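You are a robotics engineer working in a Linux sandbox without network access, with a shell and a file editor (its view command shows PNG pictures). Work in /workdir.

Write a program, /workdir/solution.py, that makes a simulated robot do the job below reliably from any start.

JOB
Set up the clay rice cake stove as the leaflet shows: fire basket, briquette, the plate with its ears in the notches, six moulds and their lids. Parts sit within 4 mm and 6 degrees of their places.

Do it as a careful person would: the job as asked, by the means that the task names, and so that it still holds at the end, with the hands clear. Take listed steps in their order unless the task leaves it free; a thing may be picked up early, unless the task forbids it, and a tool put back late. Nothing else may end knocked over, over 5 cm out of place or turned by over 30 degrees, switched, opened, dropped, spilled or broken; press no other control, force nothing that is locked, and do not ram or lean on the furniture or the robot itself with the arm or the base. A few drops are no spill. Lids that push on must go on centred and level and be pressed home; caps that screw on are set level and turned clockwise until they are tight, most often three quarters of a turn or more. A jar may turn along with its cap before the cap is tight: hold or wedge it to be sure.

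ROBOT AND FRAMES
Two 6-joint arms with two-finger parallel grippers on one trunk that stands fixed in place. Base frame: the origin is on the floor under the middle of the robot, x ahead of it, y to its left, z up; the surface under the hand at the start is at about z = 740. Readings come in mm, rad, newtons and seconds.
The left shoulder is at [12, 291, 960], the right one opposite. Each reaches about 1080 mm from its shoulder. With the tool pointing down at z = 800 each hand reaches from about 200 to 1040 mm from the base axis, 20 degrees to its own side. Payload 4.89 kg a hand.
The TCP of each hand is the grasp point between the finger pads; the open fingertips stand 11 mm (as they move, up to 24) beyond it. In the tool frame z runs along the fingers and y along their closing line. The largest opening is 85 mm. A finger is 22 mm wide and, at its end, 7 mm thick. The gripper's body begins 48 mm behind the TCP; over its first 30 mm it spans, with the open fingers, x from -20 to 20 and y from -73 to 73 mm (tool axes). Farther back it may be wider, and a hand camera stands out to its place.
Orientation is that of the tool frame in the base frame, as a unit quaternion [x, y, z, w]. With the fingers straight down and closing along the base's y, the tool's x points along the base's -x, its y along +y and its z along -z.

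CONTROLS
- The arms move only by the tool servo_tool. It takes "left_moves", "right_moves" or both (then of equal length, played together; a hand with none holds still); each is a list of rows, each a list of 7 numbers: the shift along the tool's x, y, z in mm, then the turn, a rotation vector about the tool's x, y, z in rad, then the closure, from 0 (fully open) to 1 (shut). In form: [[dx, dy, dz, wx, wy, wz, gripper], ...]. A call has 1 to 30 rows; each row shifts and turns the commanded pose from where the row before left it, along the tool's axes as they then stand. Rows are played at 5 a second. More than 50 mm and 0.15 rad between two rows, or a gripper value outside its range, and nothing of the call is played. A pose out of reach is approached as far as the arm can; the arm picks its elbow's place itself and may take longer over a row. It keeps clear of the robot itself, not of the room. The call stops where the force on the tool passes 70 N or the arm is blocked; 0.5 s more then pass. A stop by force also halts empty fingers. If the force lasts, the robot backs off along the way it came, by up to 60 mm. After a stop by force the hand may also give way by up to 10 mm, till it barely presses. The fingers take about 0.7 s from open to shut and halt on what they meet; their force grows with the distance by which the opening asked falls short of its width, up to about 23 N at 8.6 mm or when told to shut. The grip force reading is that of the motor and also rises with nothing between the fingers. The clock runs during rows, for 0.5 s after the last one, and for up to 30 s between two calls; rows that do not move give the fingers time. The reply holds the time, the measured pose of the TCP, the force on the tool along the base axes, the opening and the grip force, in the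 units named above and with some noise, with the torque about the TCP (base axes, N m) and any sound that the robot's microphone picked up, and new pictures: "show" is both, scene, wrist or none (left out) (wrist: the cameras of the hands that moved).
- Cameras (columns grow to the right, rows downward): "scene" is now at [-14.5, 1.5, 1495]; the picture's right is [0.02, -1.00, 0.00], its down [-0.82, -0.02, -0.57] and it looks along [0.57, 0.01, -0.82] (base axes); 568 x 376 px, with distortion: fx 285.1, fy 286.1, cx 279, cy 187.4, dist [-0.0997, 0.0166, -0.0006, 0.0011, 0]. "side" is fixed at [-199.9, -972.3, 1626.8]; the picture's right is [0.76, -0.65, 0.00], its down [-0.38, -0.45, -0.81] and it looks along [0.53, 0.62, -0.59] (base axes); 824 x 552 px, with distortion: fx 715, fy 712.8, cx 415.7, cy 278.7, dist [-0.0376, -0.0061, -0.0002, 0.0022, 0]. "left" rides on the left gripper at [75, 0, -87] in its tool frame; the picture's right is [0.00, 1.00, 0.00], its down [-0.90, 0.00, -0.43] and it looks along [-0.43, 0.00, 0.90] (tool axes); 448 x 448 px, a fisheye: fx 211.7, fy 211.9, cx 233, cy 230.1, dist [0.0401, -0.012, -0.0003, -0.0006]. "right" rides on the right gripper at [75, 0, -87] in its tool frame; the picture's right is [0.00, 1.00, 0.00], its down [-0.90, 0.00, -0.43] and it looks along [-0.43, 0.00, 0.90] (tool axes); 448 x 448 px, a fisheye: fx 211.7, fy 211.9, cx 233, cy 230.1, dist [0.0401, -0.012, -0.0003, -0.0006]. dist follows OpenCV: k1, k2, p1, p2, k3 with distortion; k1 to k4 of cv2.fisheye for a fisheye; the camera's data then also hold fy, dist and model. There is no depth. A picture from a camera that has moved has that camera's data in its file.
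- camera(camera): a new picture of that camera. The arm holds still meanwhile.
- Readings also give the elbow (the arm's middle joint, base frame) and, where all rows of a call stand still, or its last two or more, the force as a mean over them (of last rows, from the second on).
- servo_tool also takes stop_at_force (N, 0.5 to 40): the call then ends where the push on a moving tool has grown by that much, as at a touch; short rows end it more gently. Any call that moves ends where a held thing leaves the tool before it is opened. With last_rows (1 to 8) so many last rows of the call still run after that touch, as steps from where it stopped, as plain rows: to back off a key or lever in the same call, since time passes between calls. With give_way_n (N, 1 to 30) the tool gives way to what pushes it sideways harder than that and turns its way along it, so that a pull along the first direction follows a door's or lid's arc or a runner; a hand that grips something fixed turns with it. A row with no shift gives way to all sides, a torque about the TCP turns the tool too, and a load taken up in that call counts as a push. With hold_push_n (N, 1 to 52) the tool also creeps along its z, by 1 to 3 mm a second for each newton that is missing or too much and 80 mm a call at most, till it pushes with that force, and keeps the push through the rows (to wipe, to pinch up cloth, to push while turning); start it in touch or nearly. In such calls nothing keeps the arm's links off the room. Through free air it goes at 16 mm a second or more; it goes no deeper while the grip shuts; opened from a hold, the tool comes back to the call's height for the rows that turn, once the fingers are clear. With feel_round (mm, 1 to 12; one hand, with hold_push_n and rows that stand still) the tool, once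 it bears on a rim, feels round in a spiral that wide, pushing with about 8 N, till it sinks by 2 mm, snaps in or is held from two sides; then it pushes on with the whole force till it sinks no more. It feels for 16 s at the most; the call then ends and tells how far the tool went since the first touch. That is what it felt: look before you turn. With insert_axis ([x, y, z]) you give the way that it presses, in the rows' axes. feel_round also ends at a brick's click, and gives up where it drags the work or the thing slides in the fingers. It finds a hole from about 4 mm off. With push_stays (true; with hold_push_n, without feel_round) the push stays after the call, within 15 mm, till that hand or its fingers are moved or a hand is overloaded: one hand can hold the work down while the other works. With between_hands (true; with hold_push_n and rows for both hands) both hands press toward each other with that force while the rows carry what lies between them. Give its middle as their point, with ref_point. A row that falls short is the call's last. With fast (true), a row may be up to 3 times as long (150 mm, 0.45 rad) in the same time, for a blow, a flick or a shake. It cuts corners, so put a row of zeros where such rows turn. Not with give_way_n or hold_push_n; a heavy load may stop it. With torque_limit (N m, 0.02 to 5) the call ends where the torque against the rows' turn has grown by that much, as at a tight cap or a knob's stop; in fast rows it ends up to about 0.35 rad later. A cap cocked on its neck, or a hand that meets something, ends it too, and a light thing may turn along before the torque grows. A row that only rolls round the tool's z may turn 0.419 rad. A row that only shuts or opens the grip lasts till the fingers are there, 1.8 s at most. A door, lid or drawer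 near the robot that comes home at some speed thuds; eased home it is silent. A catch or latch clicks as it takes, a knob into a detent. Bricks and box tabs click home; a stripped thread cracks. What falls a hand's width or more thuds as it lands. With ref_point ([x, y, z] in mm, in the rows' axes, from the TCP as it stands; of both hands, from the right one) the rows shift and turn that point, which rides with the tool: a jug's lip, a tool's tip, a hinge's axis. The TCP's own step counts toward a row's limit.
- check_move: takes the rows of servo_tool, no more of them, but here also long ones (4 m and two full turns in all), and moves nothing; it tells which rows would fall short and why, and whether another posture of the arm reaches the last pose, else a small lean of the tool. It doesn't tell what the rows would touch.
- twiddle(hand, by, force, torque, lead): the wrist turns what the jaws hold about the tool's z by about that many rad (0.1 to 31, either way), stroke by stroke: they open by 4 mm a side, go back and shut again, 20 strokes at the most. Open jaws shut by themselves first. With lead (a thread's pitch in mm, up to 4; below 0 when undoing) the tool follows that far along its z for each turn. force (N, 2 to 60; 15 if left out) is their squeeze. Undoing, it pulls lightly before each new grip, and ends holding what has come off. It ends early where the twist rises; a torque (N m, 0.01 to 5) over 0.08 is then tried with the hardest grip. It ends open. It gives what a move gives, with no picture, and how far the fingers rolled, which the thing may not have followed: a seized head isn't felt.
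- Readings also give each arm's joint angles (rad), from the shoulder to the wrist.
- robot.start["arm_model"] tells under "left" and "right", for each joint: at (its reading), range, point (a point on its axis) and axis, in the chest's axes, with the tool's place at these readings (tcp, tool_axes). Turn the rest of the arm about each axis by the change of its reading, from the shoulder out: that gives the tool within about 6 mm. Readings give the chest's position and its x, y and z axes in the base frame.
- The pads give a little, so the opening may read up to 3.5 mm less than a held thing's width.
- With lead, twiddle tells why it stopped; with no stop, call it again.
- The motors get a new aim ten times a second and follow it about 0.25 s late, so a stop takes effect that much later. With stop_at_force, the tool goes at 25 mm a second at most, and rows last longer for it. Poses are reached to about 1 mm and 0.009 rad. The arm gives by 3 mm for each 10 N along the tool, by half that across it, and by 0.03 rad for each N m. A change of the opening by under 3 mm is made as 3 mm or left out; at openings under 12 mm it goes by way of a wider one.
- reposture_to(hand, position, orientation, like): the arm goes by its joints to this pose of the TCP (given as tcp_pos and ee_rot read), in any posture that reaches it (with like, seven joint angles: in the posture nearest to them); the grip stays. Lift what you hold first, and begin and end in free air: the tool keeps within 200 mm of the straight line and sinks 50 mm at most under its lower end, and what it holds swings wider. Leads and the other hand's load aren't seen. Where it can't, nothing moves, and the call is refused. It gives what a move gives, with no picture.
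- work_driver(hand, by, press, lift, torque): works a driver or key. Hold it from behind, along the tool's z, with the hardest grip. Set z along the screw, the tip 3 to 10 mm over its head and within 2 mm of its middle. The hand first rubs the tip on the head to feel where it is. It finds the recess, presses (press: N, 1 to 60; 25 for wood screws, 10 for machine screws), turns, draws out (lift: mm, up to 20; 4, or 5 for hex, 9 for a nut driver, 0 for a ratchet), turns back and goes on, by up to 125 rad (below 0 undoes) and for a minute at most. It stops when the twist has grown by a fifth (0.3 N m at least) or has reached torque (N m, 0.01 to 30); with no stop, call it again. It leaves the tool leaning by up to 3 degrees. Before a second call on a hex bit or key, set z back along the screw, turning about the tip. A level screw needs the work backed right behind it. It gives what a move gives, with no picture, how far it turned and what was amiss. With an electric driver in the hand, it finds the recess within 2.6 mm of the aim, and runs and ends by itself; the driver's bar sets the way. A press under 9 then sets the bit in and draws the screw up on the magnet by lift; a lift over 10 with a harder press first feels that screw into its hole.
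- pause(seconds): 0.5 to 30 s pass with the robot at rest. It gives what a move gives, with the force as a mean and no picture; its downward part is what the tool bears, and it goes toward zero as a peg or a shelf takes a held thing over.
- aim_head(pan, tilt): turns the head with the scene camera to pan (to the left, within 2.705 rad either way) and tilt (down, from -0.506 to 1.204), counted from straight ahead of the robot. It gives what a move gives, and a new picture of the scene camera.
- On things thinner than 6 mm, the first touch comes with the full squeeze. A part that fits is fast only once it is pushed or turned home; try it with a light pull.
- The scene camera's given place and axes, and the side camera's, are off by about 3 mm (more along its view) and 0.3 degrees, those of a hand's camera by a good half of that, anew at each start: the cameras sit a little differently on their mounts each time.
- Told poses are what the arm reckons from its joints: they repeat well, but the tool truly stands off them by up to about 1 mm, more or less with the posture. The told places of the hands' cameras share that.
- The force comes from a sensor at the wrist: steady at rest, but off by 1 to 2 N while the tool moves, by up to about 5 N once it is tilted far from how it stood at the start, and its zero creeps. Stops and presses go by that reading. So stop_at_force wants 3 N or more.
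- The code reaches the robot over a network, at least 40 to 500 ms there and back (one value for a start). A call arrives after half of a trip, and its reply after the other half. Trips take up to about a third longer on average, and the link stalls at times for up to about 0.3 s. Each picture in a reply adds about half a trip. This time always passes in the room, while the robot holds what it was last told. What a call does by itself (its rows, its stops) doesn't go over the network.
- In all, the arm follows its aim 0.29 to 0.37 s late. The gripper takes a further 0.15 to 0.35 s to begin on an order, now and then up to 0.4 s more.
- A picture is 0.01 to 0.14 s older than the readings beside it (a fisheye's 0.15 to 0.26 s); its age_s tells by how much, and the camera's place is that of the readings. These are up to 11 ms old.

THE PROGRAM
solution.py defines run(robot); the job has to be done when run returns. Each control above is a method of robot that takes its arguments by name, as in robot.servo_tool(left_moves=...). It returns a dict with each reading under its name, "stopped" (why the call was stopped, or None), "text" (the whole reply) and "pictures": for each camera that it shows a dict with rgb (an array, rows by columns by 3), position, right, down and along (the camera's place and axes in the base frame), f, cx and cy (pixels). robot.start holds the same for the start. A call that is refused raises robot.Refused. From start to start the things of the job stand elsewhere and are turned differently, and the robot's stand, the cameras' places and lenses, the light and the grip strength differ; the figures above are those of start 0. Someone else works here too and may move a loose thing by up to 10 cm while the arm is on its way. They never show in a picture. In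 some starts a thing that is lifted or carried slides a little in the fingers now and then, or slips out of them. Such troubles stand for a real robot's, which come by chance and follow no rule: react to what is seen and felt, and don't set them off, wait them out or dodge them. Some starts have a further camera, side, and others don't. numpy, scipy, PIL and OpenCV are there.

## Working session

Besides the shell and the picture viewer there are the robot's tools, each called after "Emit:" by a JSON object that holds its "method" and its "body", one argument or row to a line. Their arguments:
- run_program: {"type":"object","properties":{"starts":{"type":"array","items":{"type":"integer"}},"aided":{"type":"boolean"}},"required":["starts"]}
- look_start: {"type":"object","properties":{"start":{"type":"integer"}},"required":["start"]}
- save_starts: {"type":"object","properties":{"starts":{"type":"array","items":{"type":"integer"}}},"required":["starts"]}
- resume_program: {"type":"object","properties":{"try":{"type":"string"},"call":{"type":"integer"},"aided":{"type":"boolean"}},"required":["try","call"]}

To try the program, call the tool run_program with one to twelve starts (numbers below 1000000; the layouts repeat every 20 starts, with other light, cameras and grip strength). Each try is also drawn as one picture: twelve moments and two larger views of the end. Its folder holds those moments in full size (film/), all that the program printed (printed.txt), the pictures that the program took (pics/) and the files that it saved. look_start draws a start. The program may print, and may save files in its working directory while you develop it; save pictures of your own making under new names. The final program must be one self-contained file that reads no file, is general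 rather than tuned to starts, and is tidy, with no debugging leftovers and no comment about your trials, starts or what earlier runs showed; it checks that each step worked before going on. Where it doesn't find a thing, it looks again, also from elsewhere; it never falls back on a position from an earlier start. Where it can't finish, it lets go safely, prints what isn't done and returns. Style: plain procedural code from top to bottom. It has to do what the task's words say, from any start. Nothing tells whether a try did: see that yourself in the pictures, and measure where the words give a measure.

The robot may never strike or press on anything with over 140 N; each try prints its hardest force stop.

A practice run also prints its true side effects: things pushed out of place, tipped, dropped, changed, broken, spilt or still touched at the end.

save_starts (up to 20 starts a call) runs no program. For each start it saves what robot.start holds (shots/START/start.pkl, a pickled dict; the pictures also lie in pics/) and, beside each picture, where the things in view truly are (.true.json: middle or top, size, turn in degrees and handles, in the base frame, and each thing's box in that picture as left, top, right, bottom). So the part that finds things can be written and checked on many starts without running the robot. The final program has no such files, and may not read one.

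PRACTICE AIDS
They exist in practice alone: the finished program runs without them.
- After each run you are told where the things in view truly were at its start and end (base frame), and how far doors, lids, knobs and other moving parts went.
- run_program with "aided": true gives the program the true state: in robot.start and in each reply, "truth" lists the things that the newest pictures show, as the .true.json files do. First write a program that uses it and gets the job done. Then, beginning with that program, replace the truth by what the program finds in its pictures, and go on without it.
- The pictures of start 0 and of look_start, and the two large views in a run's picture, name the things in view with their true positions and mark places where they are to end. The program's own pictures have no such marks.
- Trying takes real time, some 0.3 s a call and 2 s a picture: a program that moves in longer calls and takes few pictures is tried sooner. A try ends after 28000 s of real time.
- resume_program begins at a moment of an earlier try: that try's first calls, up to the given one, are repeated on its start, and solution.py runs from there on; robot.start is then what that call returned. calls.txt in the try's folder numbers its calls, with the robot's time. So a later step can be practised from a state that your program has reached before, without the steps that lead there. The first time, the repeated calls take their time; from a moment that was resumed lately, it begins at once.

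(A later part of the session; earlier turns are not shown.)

Emit:
{"method": "run_program", "body": {
  "starts": [101,102,103,104,105,106,107,108,109,110]
}}

```text
start 101: the program ran to its end; ended at 445 s after 258 calls; force stops 0; side effects: none; picture: runs/019_start101/film.png
truly, at the start (base frame, mm): fire basket middle [576.0, 300.0, 757.0], turned -171.0 degrees; charcoal briquette middle [610.0, 186.0, 762.0], turned 21.0 degrees; mould plate middle [777.0, 279.0, 765.0], turned -89.0 degrees; clay mould middle [869.0, -198.0, 755.0], turned -100.0 degrees; clay lid middle [649.0, -192.0, 757.0], turned 88.0 degrees; clay mould middle [838.0, -285.0, 755.0], turned -9.0 degrees; clay lid middle [671.0, -394.0, 757.0], turned 77.0 degrees; clay mould middle [958.0, -381.0, 755.0], turned 34.0 degrees; clay lid middle [842.0, -459.0, 757.0], turned 164.0 degrees; clay mould middle [739.0, -205.0, 755.0], turned 160.0 degrees; clay lid middle [539.0, 35.0, 757.0], turned 21.0 degrees; clay mould middle [690.0, -304.0, 755.0], turned -113.0 degrees; clay lid middle [562.0, -189.0, 757.0], turned -132.0 degrees; clay mould middle [651.0, -491.0, 755.0], turned -92.0 degrees; clay lid middle [588.0, -299.0, 757.0], turned -82.0 degrees; clay brazier middle [757.0, -10.0, 799.0], turned -90.0 degrees
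truly, at the end (base frame, mm): fire basket middle [757.0, -11.0, 801.0], turned -171.0 degrees; charcoal briquette middle [756.0, -9.0, 810.0], turned 20.0 degrees; mould plate middle [757.0, -10.0, 868.0], turned -90.0 degrees; clay mould middle [720.0, 52.0, 851.0], turned -158.0 degrees; clay lid middle [794.0, 52.0, 877.0], turned 13.0 degrees; clay mould middle [829.0, -11.0, 851.0], turned -40.0 degrees; clay lid middle [795.0, -72.0, 877.0], turned 90.0 degrees; clay mould middle [794.0, -73.0, 851.0], turned -41.0 degrees; clay lid middle [722.0, -73.0, 877.0], turned 150.0 degrees; clay mould middle [793.0, 53.0, 851.0], turned 147.0 degrees; clay lid middle [721.0, 53.0, 877.0], turned 21.0 degrees; clay mould middle [685.0, -11.0, 851.0], turned -96.0 degrees; clay lid middle [829.0, -11.0, 877.0], turned 138.0 degrees; clay mould middle [721.0, -71.0, 851.0], turned -30.0 degrees; clay lid middle [686.0, -11.0, 877.0], turned -81.0 degrees; bottom bearing middle [597.0, -680.0, 751.0], turned -90.0 degrees
The stove is set up.

start 102: the program ran to its end; ended at 501 s after 267 calls; force stops 0; side effects: none; picture: runs/019_start102/film.png
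truly, at the start (base frame, mm): fire basket middle [405.0, 89.0, 757.0], turned -96.0 degrees; charcoal briquette middle [480.0, 246.0, 762.0], turned 143.0 degrees; mould plate middle [687.0, 340.0, 765.0], turned -3.0 degrees; clay mould middle [682.0, -236.0, 755.0], turned -100.0 degrees; clay lid middle [495.0, -191.0, 757.0], turned -123.0 degrees; clay mould middle [793.0, -287.0, 755.0], turned 84.0 degrees; clay lid middle [593.0, -357.0, 757.0], turned 106.0 degrees; clay mould middle [500.0, -486.0, 755.0], turned -16.0 degrees; clay lid middle [503.0, -342.0, 757.0], turned -69.0 degrees; clay mould middle [599.0, -480.0, 755.0], turned 166.0 degrees; clay lid middle [406.0, -54.0, 757.0], turned -72.0 degrees; clay mould middle [710.0, -319.0, 755.0], turned 79.0 degrees; clay lid middle [383.0, -412.0, 757.0], turned -176.0 degrees; clay mould middle [595.0, -231.0, 755.0], turned -152.0 degrees; clay lid middle [397.0, -250.0, 757.0], turned -96.0 degrees; clay brazier middle [607.0, -10.0, 799.0], turned -90.0 degrees
truly, at the end (base frame, mm): fire basket middle [607.0, -10.0, 801.0], turned -96.0 degrees; charcoal briquette middle [607.0, -10.0, 810.0], turned 143.0 degrees; mould plate middle [607.0, -10.0, 868.0], turned -90.0 degrees; clay mould middle [644.0, 52.0, 851.0], turned -40.0 degrees; clay lid middle [644.0, 52.0, 877.0], turned -123.0 degrees; clay mould middle [679.0, -12.0, 851.0], turned 23.0 degrees; clay lid middle [679.0, -11.0, 877.0], turned 121.0 degrees; clay mould middle [642.0, -74.0, 851.0], turned -78.0 degrees; clay lid middle [570.0, -73.0, 877.0], turned -85.0 degrees; clay mould middle [570.0, -71.0, 851.0], turned -121.0 degrees; clay lid middle [572.0, 53.0, 877.0], turned -72.0 degrees; clay mould middle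 [535.0, -9.0, 851.0], turned 108.0 degrees; clay lid middle [643.0, -73.0, 877.0], turned -161.0 degrees; clay mould middle [572.0, 52.0, 851.0], turned -167.0 degrees; clay lid middle [536.0, -8.0, 877.0], turned -97.0 degrees; bottom bearing middle [447.0, -680.0, 751.0], turned -90.0 degrees
The plate has slipped out of the hand; looking for it.
The stove is set up.

start 103: the program ran to its end; ended at 480 s after 270 calls; force stops 0; side effects: none; picture: runs/019_start103/film.png
truly, at the start (base frame, mm): fire basket middle [402.0, 213.0, 757.0], turned 9.0 degrees; charcoal briquette middle [403.0, -97.0, 762.0], turned -148.0 degrees; mould plate middle [626.0, 293.0, 765.0], turned -6.0 degrees; clay mould middle [727.0, -203.0, 755.0], turned -88.0 degrees; clay lid middle [529.0, -216.0, 757.0], turned -107.0 degrees; clay mould middle [826.0, -306.0, 755.0], turned -4.0 degrees; clay lid middle [491.0, -476.0, 757.0], turned 96.0 degrees; clay mould middle [692.0, -380.0, 755.0], turned -90.0 degrees; clay lid middle [681.0, -484.0, 757.0], turned -35.0 degrees; clay mould middle [635.0, -245.0, 755.0], turned -39.0 degrees; clay lid middle [406.0, -194.0, 757.0], turned 50.0 degrees; clay mould middle [778.0, -434.0, 755.0], turned -160.0 degrees; clay lid middle [494.0, -376.0, 757.0], turned 117.0 degrees; clay mould middle [595.0, -332.0, 755.0], turned -81.0 degrees; clay lid middle [421.0, -279.0, 757.0], turned -93.0 degrees; clay brazier middle [607.0, -10.0, 799.0], turned -90.0 degrees
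truly, at the end (base frame, mm): fire basket middle [608.0, -10.0, 801.0], turned 8.0 degrees; charcoal briquette middle [606.0, -10.0, 810.0], turned 149.0 degrees; mould plate middle [607.0, -10.0, 868.0], turned -90.0 degrees; clay mould middle [643.0, 53.0, 851.0], turned -30.0 degrees; clay lid middle [644.0, 53.0, 877.0], turned -106.0 degrees; clay mould middle [537.0, -11.0, 851.0], turned 26.0 degrees; clay lid middle [573.0, -73.0, 877.0], turned 82.0 degrees; clay mould middle [644.0, -74.0, 851.0], turned -180.0 degrees; clay lid middle [644.0, -73.0, 877.0], turned -21.0 degrees; clay mould middle [572.0, 51.0, 851.0], turned -84.0 degrees; clay lid middle [573.0, 52.0, 877.0], turned 49.0 degrees; clay mould middle [572.0, -72.0, 851.0], turned -102.0 degrees; clay lid middle [537.0, -12.0, 877.0], turned 102.0 degrees; clay mould middle [680.0, -11.0, 851.0], turned -117.0 degrees; clay lid middle [681.0, -11.0, 877.0], turned -93.0 degrees; bottom bearing middle [447.0, -680.0, 751.0], turned -90.0 degrees
The mould has slipped out of the hand; looking for it.
The stove is set up.

start 104: the program ran to its end; ended at 467 s after 264 calls; force stops 0; side effects: none; picture: runs/019_start104/film.png
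truly, at the start (base frame, mm): fire basket middle [320.0, 211.0, 757.0], turned 58.0 degrees; charcoal briquette middle [311.0, 61.0, 762.0], turned 122.0 degrees; mould plate middle [521.0, 284.0, 765.0], turned 93.0 degrees; clay mould middle [683.0, -293.0, 755.0], turned -155.0 degrees; clay lid middle [402.0, -182.0, 757.0], turned -86.0 degrees; clay mould middle [505.0, -196.0, 755.0], turned 17.0 degrees; clay lid middle [402.0, -263.0, 757.0], turned -170.0 degrees; clay mould middle [587.0, -490.0, 755.0], turned -116.0 degrees; clay lid middle [414.0, -358.0, 757.0], turned -99.0 degrees; clay mould middle [610.0, -192.0, 755.0], turned -37.0 degrees; clay lid middle [316.0, -89.0, 757.0], turned 177.0 degrees; clay mould middle [517.0, -342.0, 755.0], turned 116.0 degrees; clay lid middle [308.0, -220.0, 757.0], turned -67.0 degrees; clay mould middle [454.0, -450.0, 755.0], turned 161.0 degrees; clay lid middle [327.0, -360.0, 757.0], turned 68.0 degrees; clay brazier middle [507.0, -10.0, 799.0], turned -90.0 degrees
truly, at the end (base frame, mm): fire basket middle [507.0, -11.0, 801.0], turned 58.0 degrees; charcoal briquette middle [507.0, -11.0, 810.0], turned 121.0 degrees; mould plate middle [506.0, -10.0, 868.0], turned 90.0 degrees; clay mould middle [579.0, -11.0, 851.0], turned 132.0 degrees; clay lid middle [471.0, 52.0, 877.0], turned -131.0 degrees; clay mould middle [471.0, 51.0, 851.0], turned -133.0 degrees; clay lid middle [435.0, -9.0, 877.0], turned -155.0 degrees; clay mould middle [543.0, -73.0, 851.0], turned -177.0 degrees; clay lid middle [471.0, -73.0, 877.0], turned -101.0 degrees; clay mould middle [543.0, 51.0, 851.0], turned -8.0 degrees; clay lid middle [543.0, 52.0, 877.0], turned 177.0 degrees; clay mould middle [435.0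, -9.0, 851.0], turned 146.0 degrees; clay lid middle [578.0, -10.0, 877.0], turned -68.0 degrees; clay mould middle [470.0, -72.0, 851.0], turned -123.0 degrees; clay lid middle [542.0, -72.0, 877.0], turned 83.0 degrees; bottom bearing middle [347.0, -680.0, 751.0], turned -90.0 degrees
The stove is set up.

start 105: the program ran to its end; ended at 484 s after 254 calls; force stops 0; side effects: none; picture: runs/019_start105/film.png
truly, at the start (base frame, mm): fire basket middle [368.0, 303.0, 757.0], turned -95.0 degrees; charcoal briquette middle [355.0, 127.0, 762.0], turned -173.0 degrees; mould plate middle [570.0, 397.0, 765.0], turned 97.0 degrees; clay mould middle [691.0, -91.0, 755.0], turned 86.0 degrees; clay lid middle [464.0, -89.0, 757.0], turned -102.0 degrees; clay mould middle [594.0, -121.0, 755.0], turned 6.0 degrees; clay lid middle [460.0, -180.0, 757.0], turned -64.0 degrees; clay mould middle [649.0, -304.0, 755.0], turned 44.0 degrees; clay lid middle [444.0, -320.0, 757.0], turned -33.0 degrees; clay mould middle [751.0, -261.0, 755.0], turned -2.0 degrees; clay lid middle [381.0, -67.0, 757.0], turned 168.0 degrees; clay mould middle [571.0, -208.0, 755.0], turned 138.0 degrees; clay lid middle [319.0, -259.0, 757.0], turned 84.0 degrees; clay mould middle [624.0, -411.0, 755.0], turned 140.0 degrees; clay lid middle [351.0, -154.0, 757.0], turned 102.0 degrees; clay brazier middle [557.0, 90.0, 799.0], turned -90.0 degrees
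truly, at the end (base frame, mm): fire basket middle [558.0, 91.0, 801.0], turned -94.0 degrees; charcoal briquette middle [557.0, 91.0, 810.0], turned -127.0 degrees; mould plate middle [557.0, 90.0, 868.0], turned 90.0 degrees; clay mould middle [521.0, 152.0, 851.0], turned 57.0 degrees; clay lid middle [595.0, 152.0, 877.0], turned -146.0 degrees; clay mould middle [593.0, 153.0, 851.0], turned -18.0 degrees; clay lid middle [486.0, 90.0, 877.0], turned -67.0 degrees; clay mould middle [594.0, 27.0, 851.0], turned -26.0 degrees; clay lid middle [522.0, 28.0, 877.0], turned -37.0 degrees; clay mould middle [485.0, 90.0, 851.0], turned 29.0 degrees; clay lid middle [521.0, 153.0, 877.0], turned 167.0 degrees; clay mould middle [631.0, 90.0, 851.0], turned 108.0 degrees; clay lid middle [594.0, 28.0, 877.0], turned 84.0 degrees; clay mould middle [522.0, 28.0, 851.0], turned -160.0 degrees; clay lid middle [631.0, 90.0, 877.0], turned 89.0 degrees; bottom bearing middle [397.0, -580.0, 751.0], turned -90.0 degrees
The stove is set up.

start 106: the program ran to its end; ended at 466 s after 264 calls; force stops 0; side effects: none; picture: runs/019_start106/film.png
truly, at the start (base frame, mm): fire basket middle [384.0, 161.0, 757.0], turned -99.0 degrees; charcoal briquette middle [407.0, 290.0, 762.0], turned -102.0 degrees; mould plate middle [590.0, 350.0, 765.0], turned -82.0 degrees; clay mould middle [632.0, -292.0, 755.0], turned 151.0 degrees; clay lid middle [458.0, -135.0, 757.0], turned -92.0 degrees; clay mould middle [815.0, -382.0, 755.0], turned -6.0 degrees; clay lid middle [422.0, -228.0, 757.0], turned -84.0 degrees; clay mould middle [600.0, -399.0, 755.0], turned -180.0 degrees; clay lid middle [418.0, -371.0, 757.0], turned 50.0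 degrees; clay mould middle [577.0, -145.0, 755.0], turned -85.0 degrees; clay lid middle [362.0, -38.0, 757.0], turned -39.0 degrees; clay mould middle [538.0, -280.0, 755.0], turned 86.0 degrees; clay lid middle [380.0, -141.0, 757.0], turned -76.0 degrees; clay mould middle [683.0, -186.0, 755.0], turned 152.0 degrees; clay lid middle [343.0, -278.0, 757.0], turned 3.0 degrees; clay brazier middle [557.0, 40.0, 799.0], turned -90.0 degrees
truly, at the end (base frame, mm): fire basket middle [557.0, 40.0, 801.0], turned -130.0 degrees; charcoal briquette middle [558.0, 40.0, 810.0], turned -46.0 degrees; mould plate middle [557.0, 41.0, 868.0], turned -90.0 degrees; clay mould middle [631.0, 40.0, 851.0], turned 121.0 degrees; clay lid middle [522.0, 103.0, 877.0], turned -137.0 degrees; clay mould middle [593.0, -24.0, 851.0], turned -66.0 degrees; clay lid middle [630.0, 41.0, 877.0], turned -84.0 degrees; clay mould middle [521.0, -23.0, 851.0], turned 90.0 degrees; clay lid middle [594.0, -22.0, 877.0], turned 64.0 degrees; clay mould middle [520.0, 101.0, 851.0], turned 124.0 degrees; clay lid middle [594.0, 103.0, 877.0], turned -40.0 degrees; clay mould middle [486.0, 41.0, 851.0], turned 117.0 degrees; clay lid middle [487.0, 41.0, 877.0], turned -61.0 degrees; clay mould middle [595.0, 103.0, 851.0], turned -177.0 degrees; clay lid middle [522.0, -22.0, 877.0], turned 3.0 degrees; bottom bearing middle [397.0, -630.0, 751.0], turned -90.0 degrees
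The stove is set up.

start 107: the program ran to its end; ended at 500 s after 255 calls; force stops 0; side effects: none; picture: runs/019_start107/film.png
truly, at the start (base frame, mm): fire basket middle [330.0, 139.0, 757.0], turned 175.0 degrees; charcoal briquette middle [305.0, -56.0, 762.0], turned -145.0 degrees; mould plate middle [538.0, 262.0, 765.0], turned 83.0 degrees; clay mould middle [542.0, -327.0, 755.0], turned -177.0 degrees; clay lid middle [422.0, -236.0, 757.0], turned -89.0 degrees; clay mould middle [733.0, -302.0, 755.0], turned 111.0 degrees; clay lid middle [327.0, -444.0, 757.0], turned -65.0 degrees; clay mould middle [492.0, -521.0, 755.0], turned 22.0 degrees; clay lid middle [470.0, -415.0, 757.0], turned -107.0 degrees; clay mould middle [526.0, -238.0, 755.0], turned -112.0 degrees; clay lid middle [305.0, -159.0, 757.0], turned -109.0 degrees; clay mould middle [631.0, -259.0, 755.0], turned 34.0 degrees; clay lid middle [262.0, -258.0, 757.0], turned 37.0 degrees; clay mould middle [609.0, -436.0, 755.0], turned -23.0 degrees; clay lid middle [346.0, -245.0, 757.0], turned -1.0 degrees; clay brazier middle [507.0, -60.0, 799.0], turned -90.0 degrees
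truly, at the end (base frame, mm): fire basket middle [507.0, -59.0, 801.0], turned 176.0 degrees; charcoal briquette middle [508.0, -60.0, 810.0], turned -175.0 degrees; mould plate middle [506.0, -60.0, 868.0], turned 90.0 degrees; clay mould middle [435.0, -58.0, 851.0], turned -147.0 degrees; clay lid middle [471.0, 3.0, 877.0], turned -134.0 degrees; clay mould middle [579.0, -60.0, 851.0], turned 35.0 degrees; clay lid middle [543.0, -122.0, 877.0], turned -50.0 degrees; clay mould middle [543.0, -123.0, 851.0], turned -40.0 degrees; clay lid middle [472.0, -121.0, 877.0], turned -122.0 degrees; clay mould middle [471.0, 1.0, 851.0], turned 100.0 degrees; clay lid middle [544.0, 4.0, 877.0], turned -106.0 degrees; clay mould middle [543.0, 4.0, 851.0], turned 64.0 degrees; clay lid middle [579.0, -60.0, 877.0], turned 41.0 degrees; clay mould middle [471.0, -120.0, 851.0], turned 57.0 degrees; clay lid middle [435.0, -59.0, 877.0], turned 0.0 degrees; bottom bearing middle [347.0, -730.0, 751.0], turned -90.0 degrees
The stove is set up.

start 108: the program ran to its end; ended at 452 s after 257 calls; force stops 0; side effects: none; picture: runs/019_start108/film.png
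truly, at the start (base frame, mm): fire basket middle [336.0, 293.0, 757.0], turned -177.0 degrees; charcoal briquette middle [310.0, 90.0, 762.0], turned 63.0 degrees; mould plate middle [532.0, 342.0, 765.0], turned 82.0 degrees; clay mould middle [647.0, -139.0, 755.0], turned -119.0 degrees; clay lid middle [411.0, -144.0, 757.0], turned -92.0 degrees; clay mould middle [592.0, -240.0, 755.0], turned -90.0 degrees; clay lid middle [511.0, -286.0, 757.0], turned 160.0 degrees; clay mould middle [493.0, -412.0, 755.0], turned 7.0 degrees; clay lid middle [380.0, -382.0, 757.0], turned 120.0 degrees; clay mould middle [329.0, -195.0, 755.0], turned 175.0 degrees; clay lid middle [326.0, -95.0, 757.0], turned -135.0 degrees; clay mould middle [673.0, -294.0, 755.0], turned 95.0 degrees; clay lid middle [407.0, -254.0, 757.0], turned 84.0 degrees; clay mould middle [591.0, -429.0, 755.0], turned -63.0 degrees; clay lid middle [285.0, -296.0, 757.0], turned -137.0 degrees; clay brazier middle [507.0, 40.0, 799.0], turned -90.0 degrees
truly, at the end (base frame, mm): fire basket middle [507.0, 40.0, 801.0], turned -161.0 degrees; charcoal briquette middle [508.0, 40.0, 810.0], turned 63.0 degrees; mould plate middle [507.0, 39.0, 868.0], turned 90.0 degrees; clay mould middle [471.0, 101.0, 851.0], turned -165.0 degrees; clay lid middle [472.0, 102.0, 877.0], turned -106.0 degrees; clay mould middle [544.0, 101.0, 851.0], turned -60.0 degrees; clay lid middle [580.0, 39.0, 877.0], turned 161.0 degrees; clay mould middle [471.0, -22.0, 851.0], turned 82.0 degrees; clay lid middle [544.0, -23.0, 877.0], turned 120.0 degrees; clay mould middle [436.0, 41.0, 851.0], turned -155.0 degrees; clay lid middle [543.0, 101.0, 877.0], turned -134.0 degrees; clay mould middle [579.0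, 38.0, 851.0], turned 63.0 degrees; clay lid middle [436.0, 40.0, 877.0], turned 84.0 degrees; clay mould middle [542.0, -24.0, 851.0], turned -122.0 degrees; clay lid middle [472.0, -22.0, 877.0], turned -136.0 degrees; bottom bearing middle [347.0, -630.0, 751.0], turned -90.0 degrees
The stove is set up.

start 109: the program ran to its end; ended at 473 s after 258 calls; force stops 0; side effects: none; picture: runs/019_start109/film.png
truly, at the start (base frame, mm): fire basket middle [364.0, 395.0, 757.0], turned -96.0 degrees; charcoal briquette middle [320.0, 204.0, 762.0], turned 10.0 degrees; mould plate middle [562.0, 491.0, 765.0], turned 87.0 degrees; clay mould middle [747.0, -321.0, 755.0], turned 151.0 degrees; clay lid middle [568.0, -366.0, 757.0], turned 154.0 degrees; clay mould middle [772.0, -217.0, 755.0], turned -168.0 degrees; clay lid middle [515.0, -243.0, 757.0], turned -68.0 degrees; clay mould middle [647.0, -204.0, 755.0], turned -87.0 degrees; clay lid middle [809.0, -105.0, 757.0], turned -34.0 degrees; clay mould middle [615.0, -59.0, 755.0], turned -70.0 degrees; clay lid middle [375.0, 61.0, 757.0], turned -138.0 degrees; clay mould middle [521.0, -36.0, 755.0], turned -84.0 degrees; clay lid middle [340.0, -113.0, 757.0], turned 157.0 degrees; clay mould middle [461.0, -117.0, 755.0], turned 90.0 degrees; clay lid middle [402.0, -247.0, 757.0], turned 155.0 degrees; clay brazier middle [557.0, 140.0, 799.0], turned -90.0 degrees
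truly, at the end (base frame, mm): fire basket middle [558.0, 139.0, 801.0], turned -96.0 degrees; charcoal briquette middle [556.0, 139.0, 810.0], turned 41.0 degrees; mould plate middle [556.0, 140.0, 868.0], turned 89.0 degrees; clay mould middle [592.0, 77.0, 851.0], turned -178.0 degrees; clay lid middle [592.0, 77.0, 877.0], turned 153.0 degrees; clay mould middle [521.0, 78.0, 851.0], turned -94.0 degrees; clay lid middle [630.0, 140.0, 877.0], turned -55.0 degrees; clay mould middle [630.0, 139.0, 851.0], turned -119.0 degrees; clay lid middle [485.0, 142.0, 877.0], turned -52.0 degrees; clay mould middle [594.0, 201.0, 851.0], turned -131.0 degrees; clay lid middle [522.0, 202.0, 877.0], turned -154.0 degrees; clay mould middle [521.0, 202.0, 851.0], turned 138.0 degrees; clay lid middle [594.0, 202.0, 877.0], turned 156.0 degrees; clay mould middle [485.0, 143.0, 851.0], turned 120.0 degrees; clay lid middle [522.0, 77.0, 877.0], turned 155.0 degrees; bottom bearing middle [397.0, -530.0, 751.0], turned -90.0 degrees
The stove is set up.

start 110: the program ran to its end; ended at 455 s after 255 calls; force stops 0; side effects: none; picture: runs/019_start110/film.png
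truly, at the start (base frame, mm): fire basket middle [251.0, 109.0, 757.0], turned 176.0 degrees; charcoal briquette middle [258.0, -41.0, 762.0], turned 120.0 degrees; mould plate middle [446.0, 328.0, 765.0], turned -5.0 degrees; clay mould middle [544.0, -237.0, 755.0], turned 8.0 degrees; clay lid middle [354.0, -272.0, 757.0], turned -86.0 degrees; clay mould middle [553.0, -371.0, 755.0], turned -147.0 degrees; clay lid middle [353.0, -354.0, 757.0], turned -176.0 degrees; clay mould middle [569.0, -485.0, 755.0], turned -59.0 degrees; clay lid middle [471.0, -555.0, 757.0], turned -161.0 degrees; clay mould middle [442.0, -249.0, 755.0], turned -100.0 degrees; clay lid middle [276.0, -162.0, 757.0], turned 114.0 degrees; clay mould middle [462.0, -344.0, 755.0], turned -69.0 degrees; clay lid middle [277.0, -284.0, 757.0], turned -89.0 degrees; clay mould middle [468.0, -438.0, 755.0], turned -89.0 degrees; clay lid middle [268.0, -404.0, 757.0], turned 130.0 degrees; clay brazier middle [457.0, -60.0, 799.0], turned -90.0 degrees
truly, at the end (base frame, mm): fire basket middle [458.0, -60.0, 801.0], turned -170.0 degrees; charcoal briquette middle [457.0, -60.0, 810.0], turned 90.0 degrees; mould plate middle [457.0, -61.0, 868.0], turned -90.0 degrees; clay mould middle [493.0, 1.0, 851.0], turned -53.0 degrees; clay lid middle [492.0, 2.0, 877.0], turned -87.0 degrees; clay mould middle [530.0, -62.0, 851.0], turned -178.0 degrees; clay lid middle [530.0, -61.0, 877.0], turned 168.0 degrees; clay mould middle [493.0, -124.0, 851.0], turned -118.0 degrees; clay lid middle [494.0, -123.0, 877.0], turned -148.0 degrees; clay mould middle [421.0, 1.0, 851.0], turned 125.0 degrees; clay lid middle [422.0, 2.0, 877.0], turned 113.0 degrees; clay mould middle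 [385.0, -60.0, 851.0], turned 6.0 degrees; clay lid middle [385.0, -60.0, 877.0], turned -74.0 degrees; clay mould middle [421.0, -123.0, 851.0], turned 180.0 degrees; clay lid middle [421.0, -123.0, 877.0], turned 130.0 degrees; plain roller middle [509.0, -800.0, 770.0], turned 180.0 degrees
The stove is set up.
```

```bash
cd /workdir && ls runs/019_start101 runs/019_start101/film | head -40; cat > dev/ends2.py <<'E'
import numpy as np
R={101:((757,-10),(757,-11),(756,-9),(757,-10,-90),[720,52,829,-11,794,-73,793,53,685,-11,721,-71],[794,52,795,-72,722,-73,721,53,829,-11,686,-11]),
102:((607,-10),(607,-10),(607,-10),(607,-10,-90),[644,52,679,-12,642,-74,570,-71,535,-9,572,52],[644,52,679,-11,570,-73,572,53,643,-73,536,-8]),
103:((607,-10),(608,-10),(606,-10),(607,-10,-90),[643,53,537,-11,644,-74,572,51,572,-72,680,-11],[644,53,573,-73,644,-73,573,52,537,-12,681,-11]),
104:((507,-10),(507,-11),(507,-11),(506,-10,90),[579,-11,471,51,543,-73,543,51,435,-9,470,-72],[471,52,435,-9,471,-73,543,52,578,-10,542,-72]),
105:((557,90),(558,91),(557,91),(557,90,90),[521,152,593,153,594,27,485,90,631,90,522,28],[595,152,486,90,522,28,521,153,594,28,631,90]),
106:((557,40),(557,40),(558,40),(557,41,-90),[631,40,593,-24,521,-23,520,101,486,41,595,103],[522,103,630,41,594,-22,594,103,487,41,522,-22]),
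107:((507,-60),(507,-59),(508,-60),(506,-60,90),[435,-58,579,-60,543,-123,471,1,543,4,471,-120],[471,3,543,-122,472,-121,544,4,579,-60,435,-59]),
108:((507,40),(507,40),(508,40),(507,39,90),[471,101,544,101,471,-22,436,41,579,38,542,-24],[472,102,580,39,544,-23,543,101,436,40,472,-22]),
109:((557,140),(558,139),(556,139),(556,140,89),[592,77,521,78,630,139,594,201,521,202,485,143],[592,77,630,140,485,142,522,202,594,202,522,77]),
110:((457,-60),(458,-60),(457,-60),(457,-61,-90),[493,1,530,-62,493,-124,421,1,385,-60,421,-123],[492,2,530,-61,494,-123,422,2,385,-60,421,-123])}
a=np.radians(np.arange(6)*60); H=72.2*np.c_[np.cos(a),np.sin(a)]
for k,(b,ba,br,p,m,l) in R.items():
    b=np.array(b); m=np.reshape(m,(6,2)); l=np.reshape(l,(6,2)); d=lambda P,Q: np.linalg.norm(P[:,None]-Q,axis=2).min(0).max()
    print(k,'basket %.1f'%np.hypot(*(ba-b)),'briq %.1f'%np.hypot(*(br-b)) if br else 'briq n/a','plate %.1f turn %d'%(np.hypot(*(p[:2]-b)),abs(abs(p[2])-90)),'moulds %.1f lids %.1f lid-on-mould %.1f'%(d(m,H+b),d(l,H+b),d(l,m)))
E
python3 dev/ends2.py
```

```text
runs/019_start101:
calls.txt
film
film.png
pics
printed.txt
solution.py

runs/019_start101/film:
00_0s.png
01_26s.png
02_45s.png
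03_79s.png
04_104s.png
05_134s.png
06_160s.png
07_201s.png
08_255s.png
09_317s.png
10_376s.png
11_445s.png
101 basket 1.0 briq 1.4 plate 0.0 turn 0 moulds 1.5 lids 2.0 lid-on-mould 2.2
102 basket 0.0 briq 0.0 plate 0.0 turn 0 moulds 2.0 lids 2.3 lid-on-mould 2.0
103 basket 1.0 briq 1.0 plate 0.0 turn 0 moulds 2.4 lids 3.0 lid-on-mould 1.4
104 basket 1.0 briq 1.0 plate 1.0 turn 0 moulds 1.5 lids 1.2 lid-on-mould 1.4
105 basket 1.4 briq 1.0 plate 0.0 turn 0 moulds 1.8 lids 2.0 lid-on-mould 2.2
106 basket 0.0 briq 1.0 plate 1.0 turn 0 moulds 2.0 lids 2.4 lid-on-mould 2.8
107 basket 1.0 briq 1.0 plate 1.0 turn 0 moulds 2.5 lids 1.9 lid-on-mould 2.0
108 basket 0.0 briq 1.0 plate 1.0 turn 0 moulds 2.0 lids 1.5 lid-on-mould 2.2
109 basket 1.4 briq 1.4 plate 1.0 turn 1 moulds 3.0 lids 2.0 lid-on-mould 1.4
110 basket 1.0 briq 0.0 plate 1.0 turn 0 moulds 2.2 lids 1.3 lid-on-mould 1.4
```

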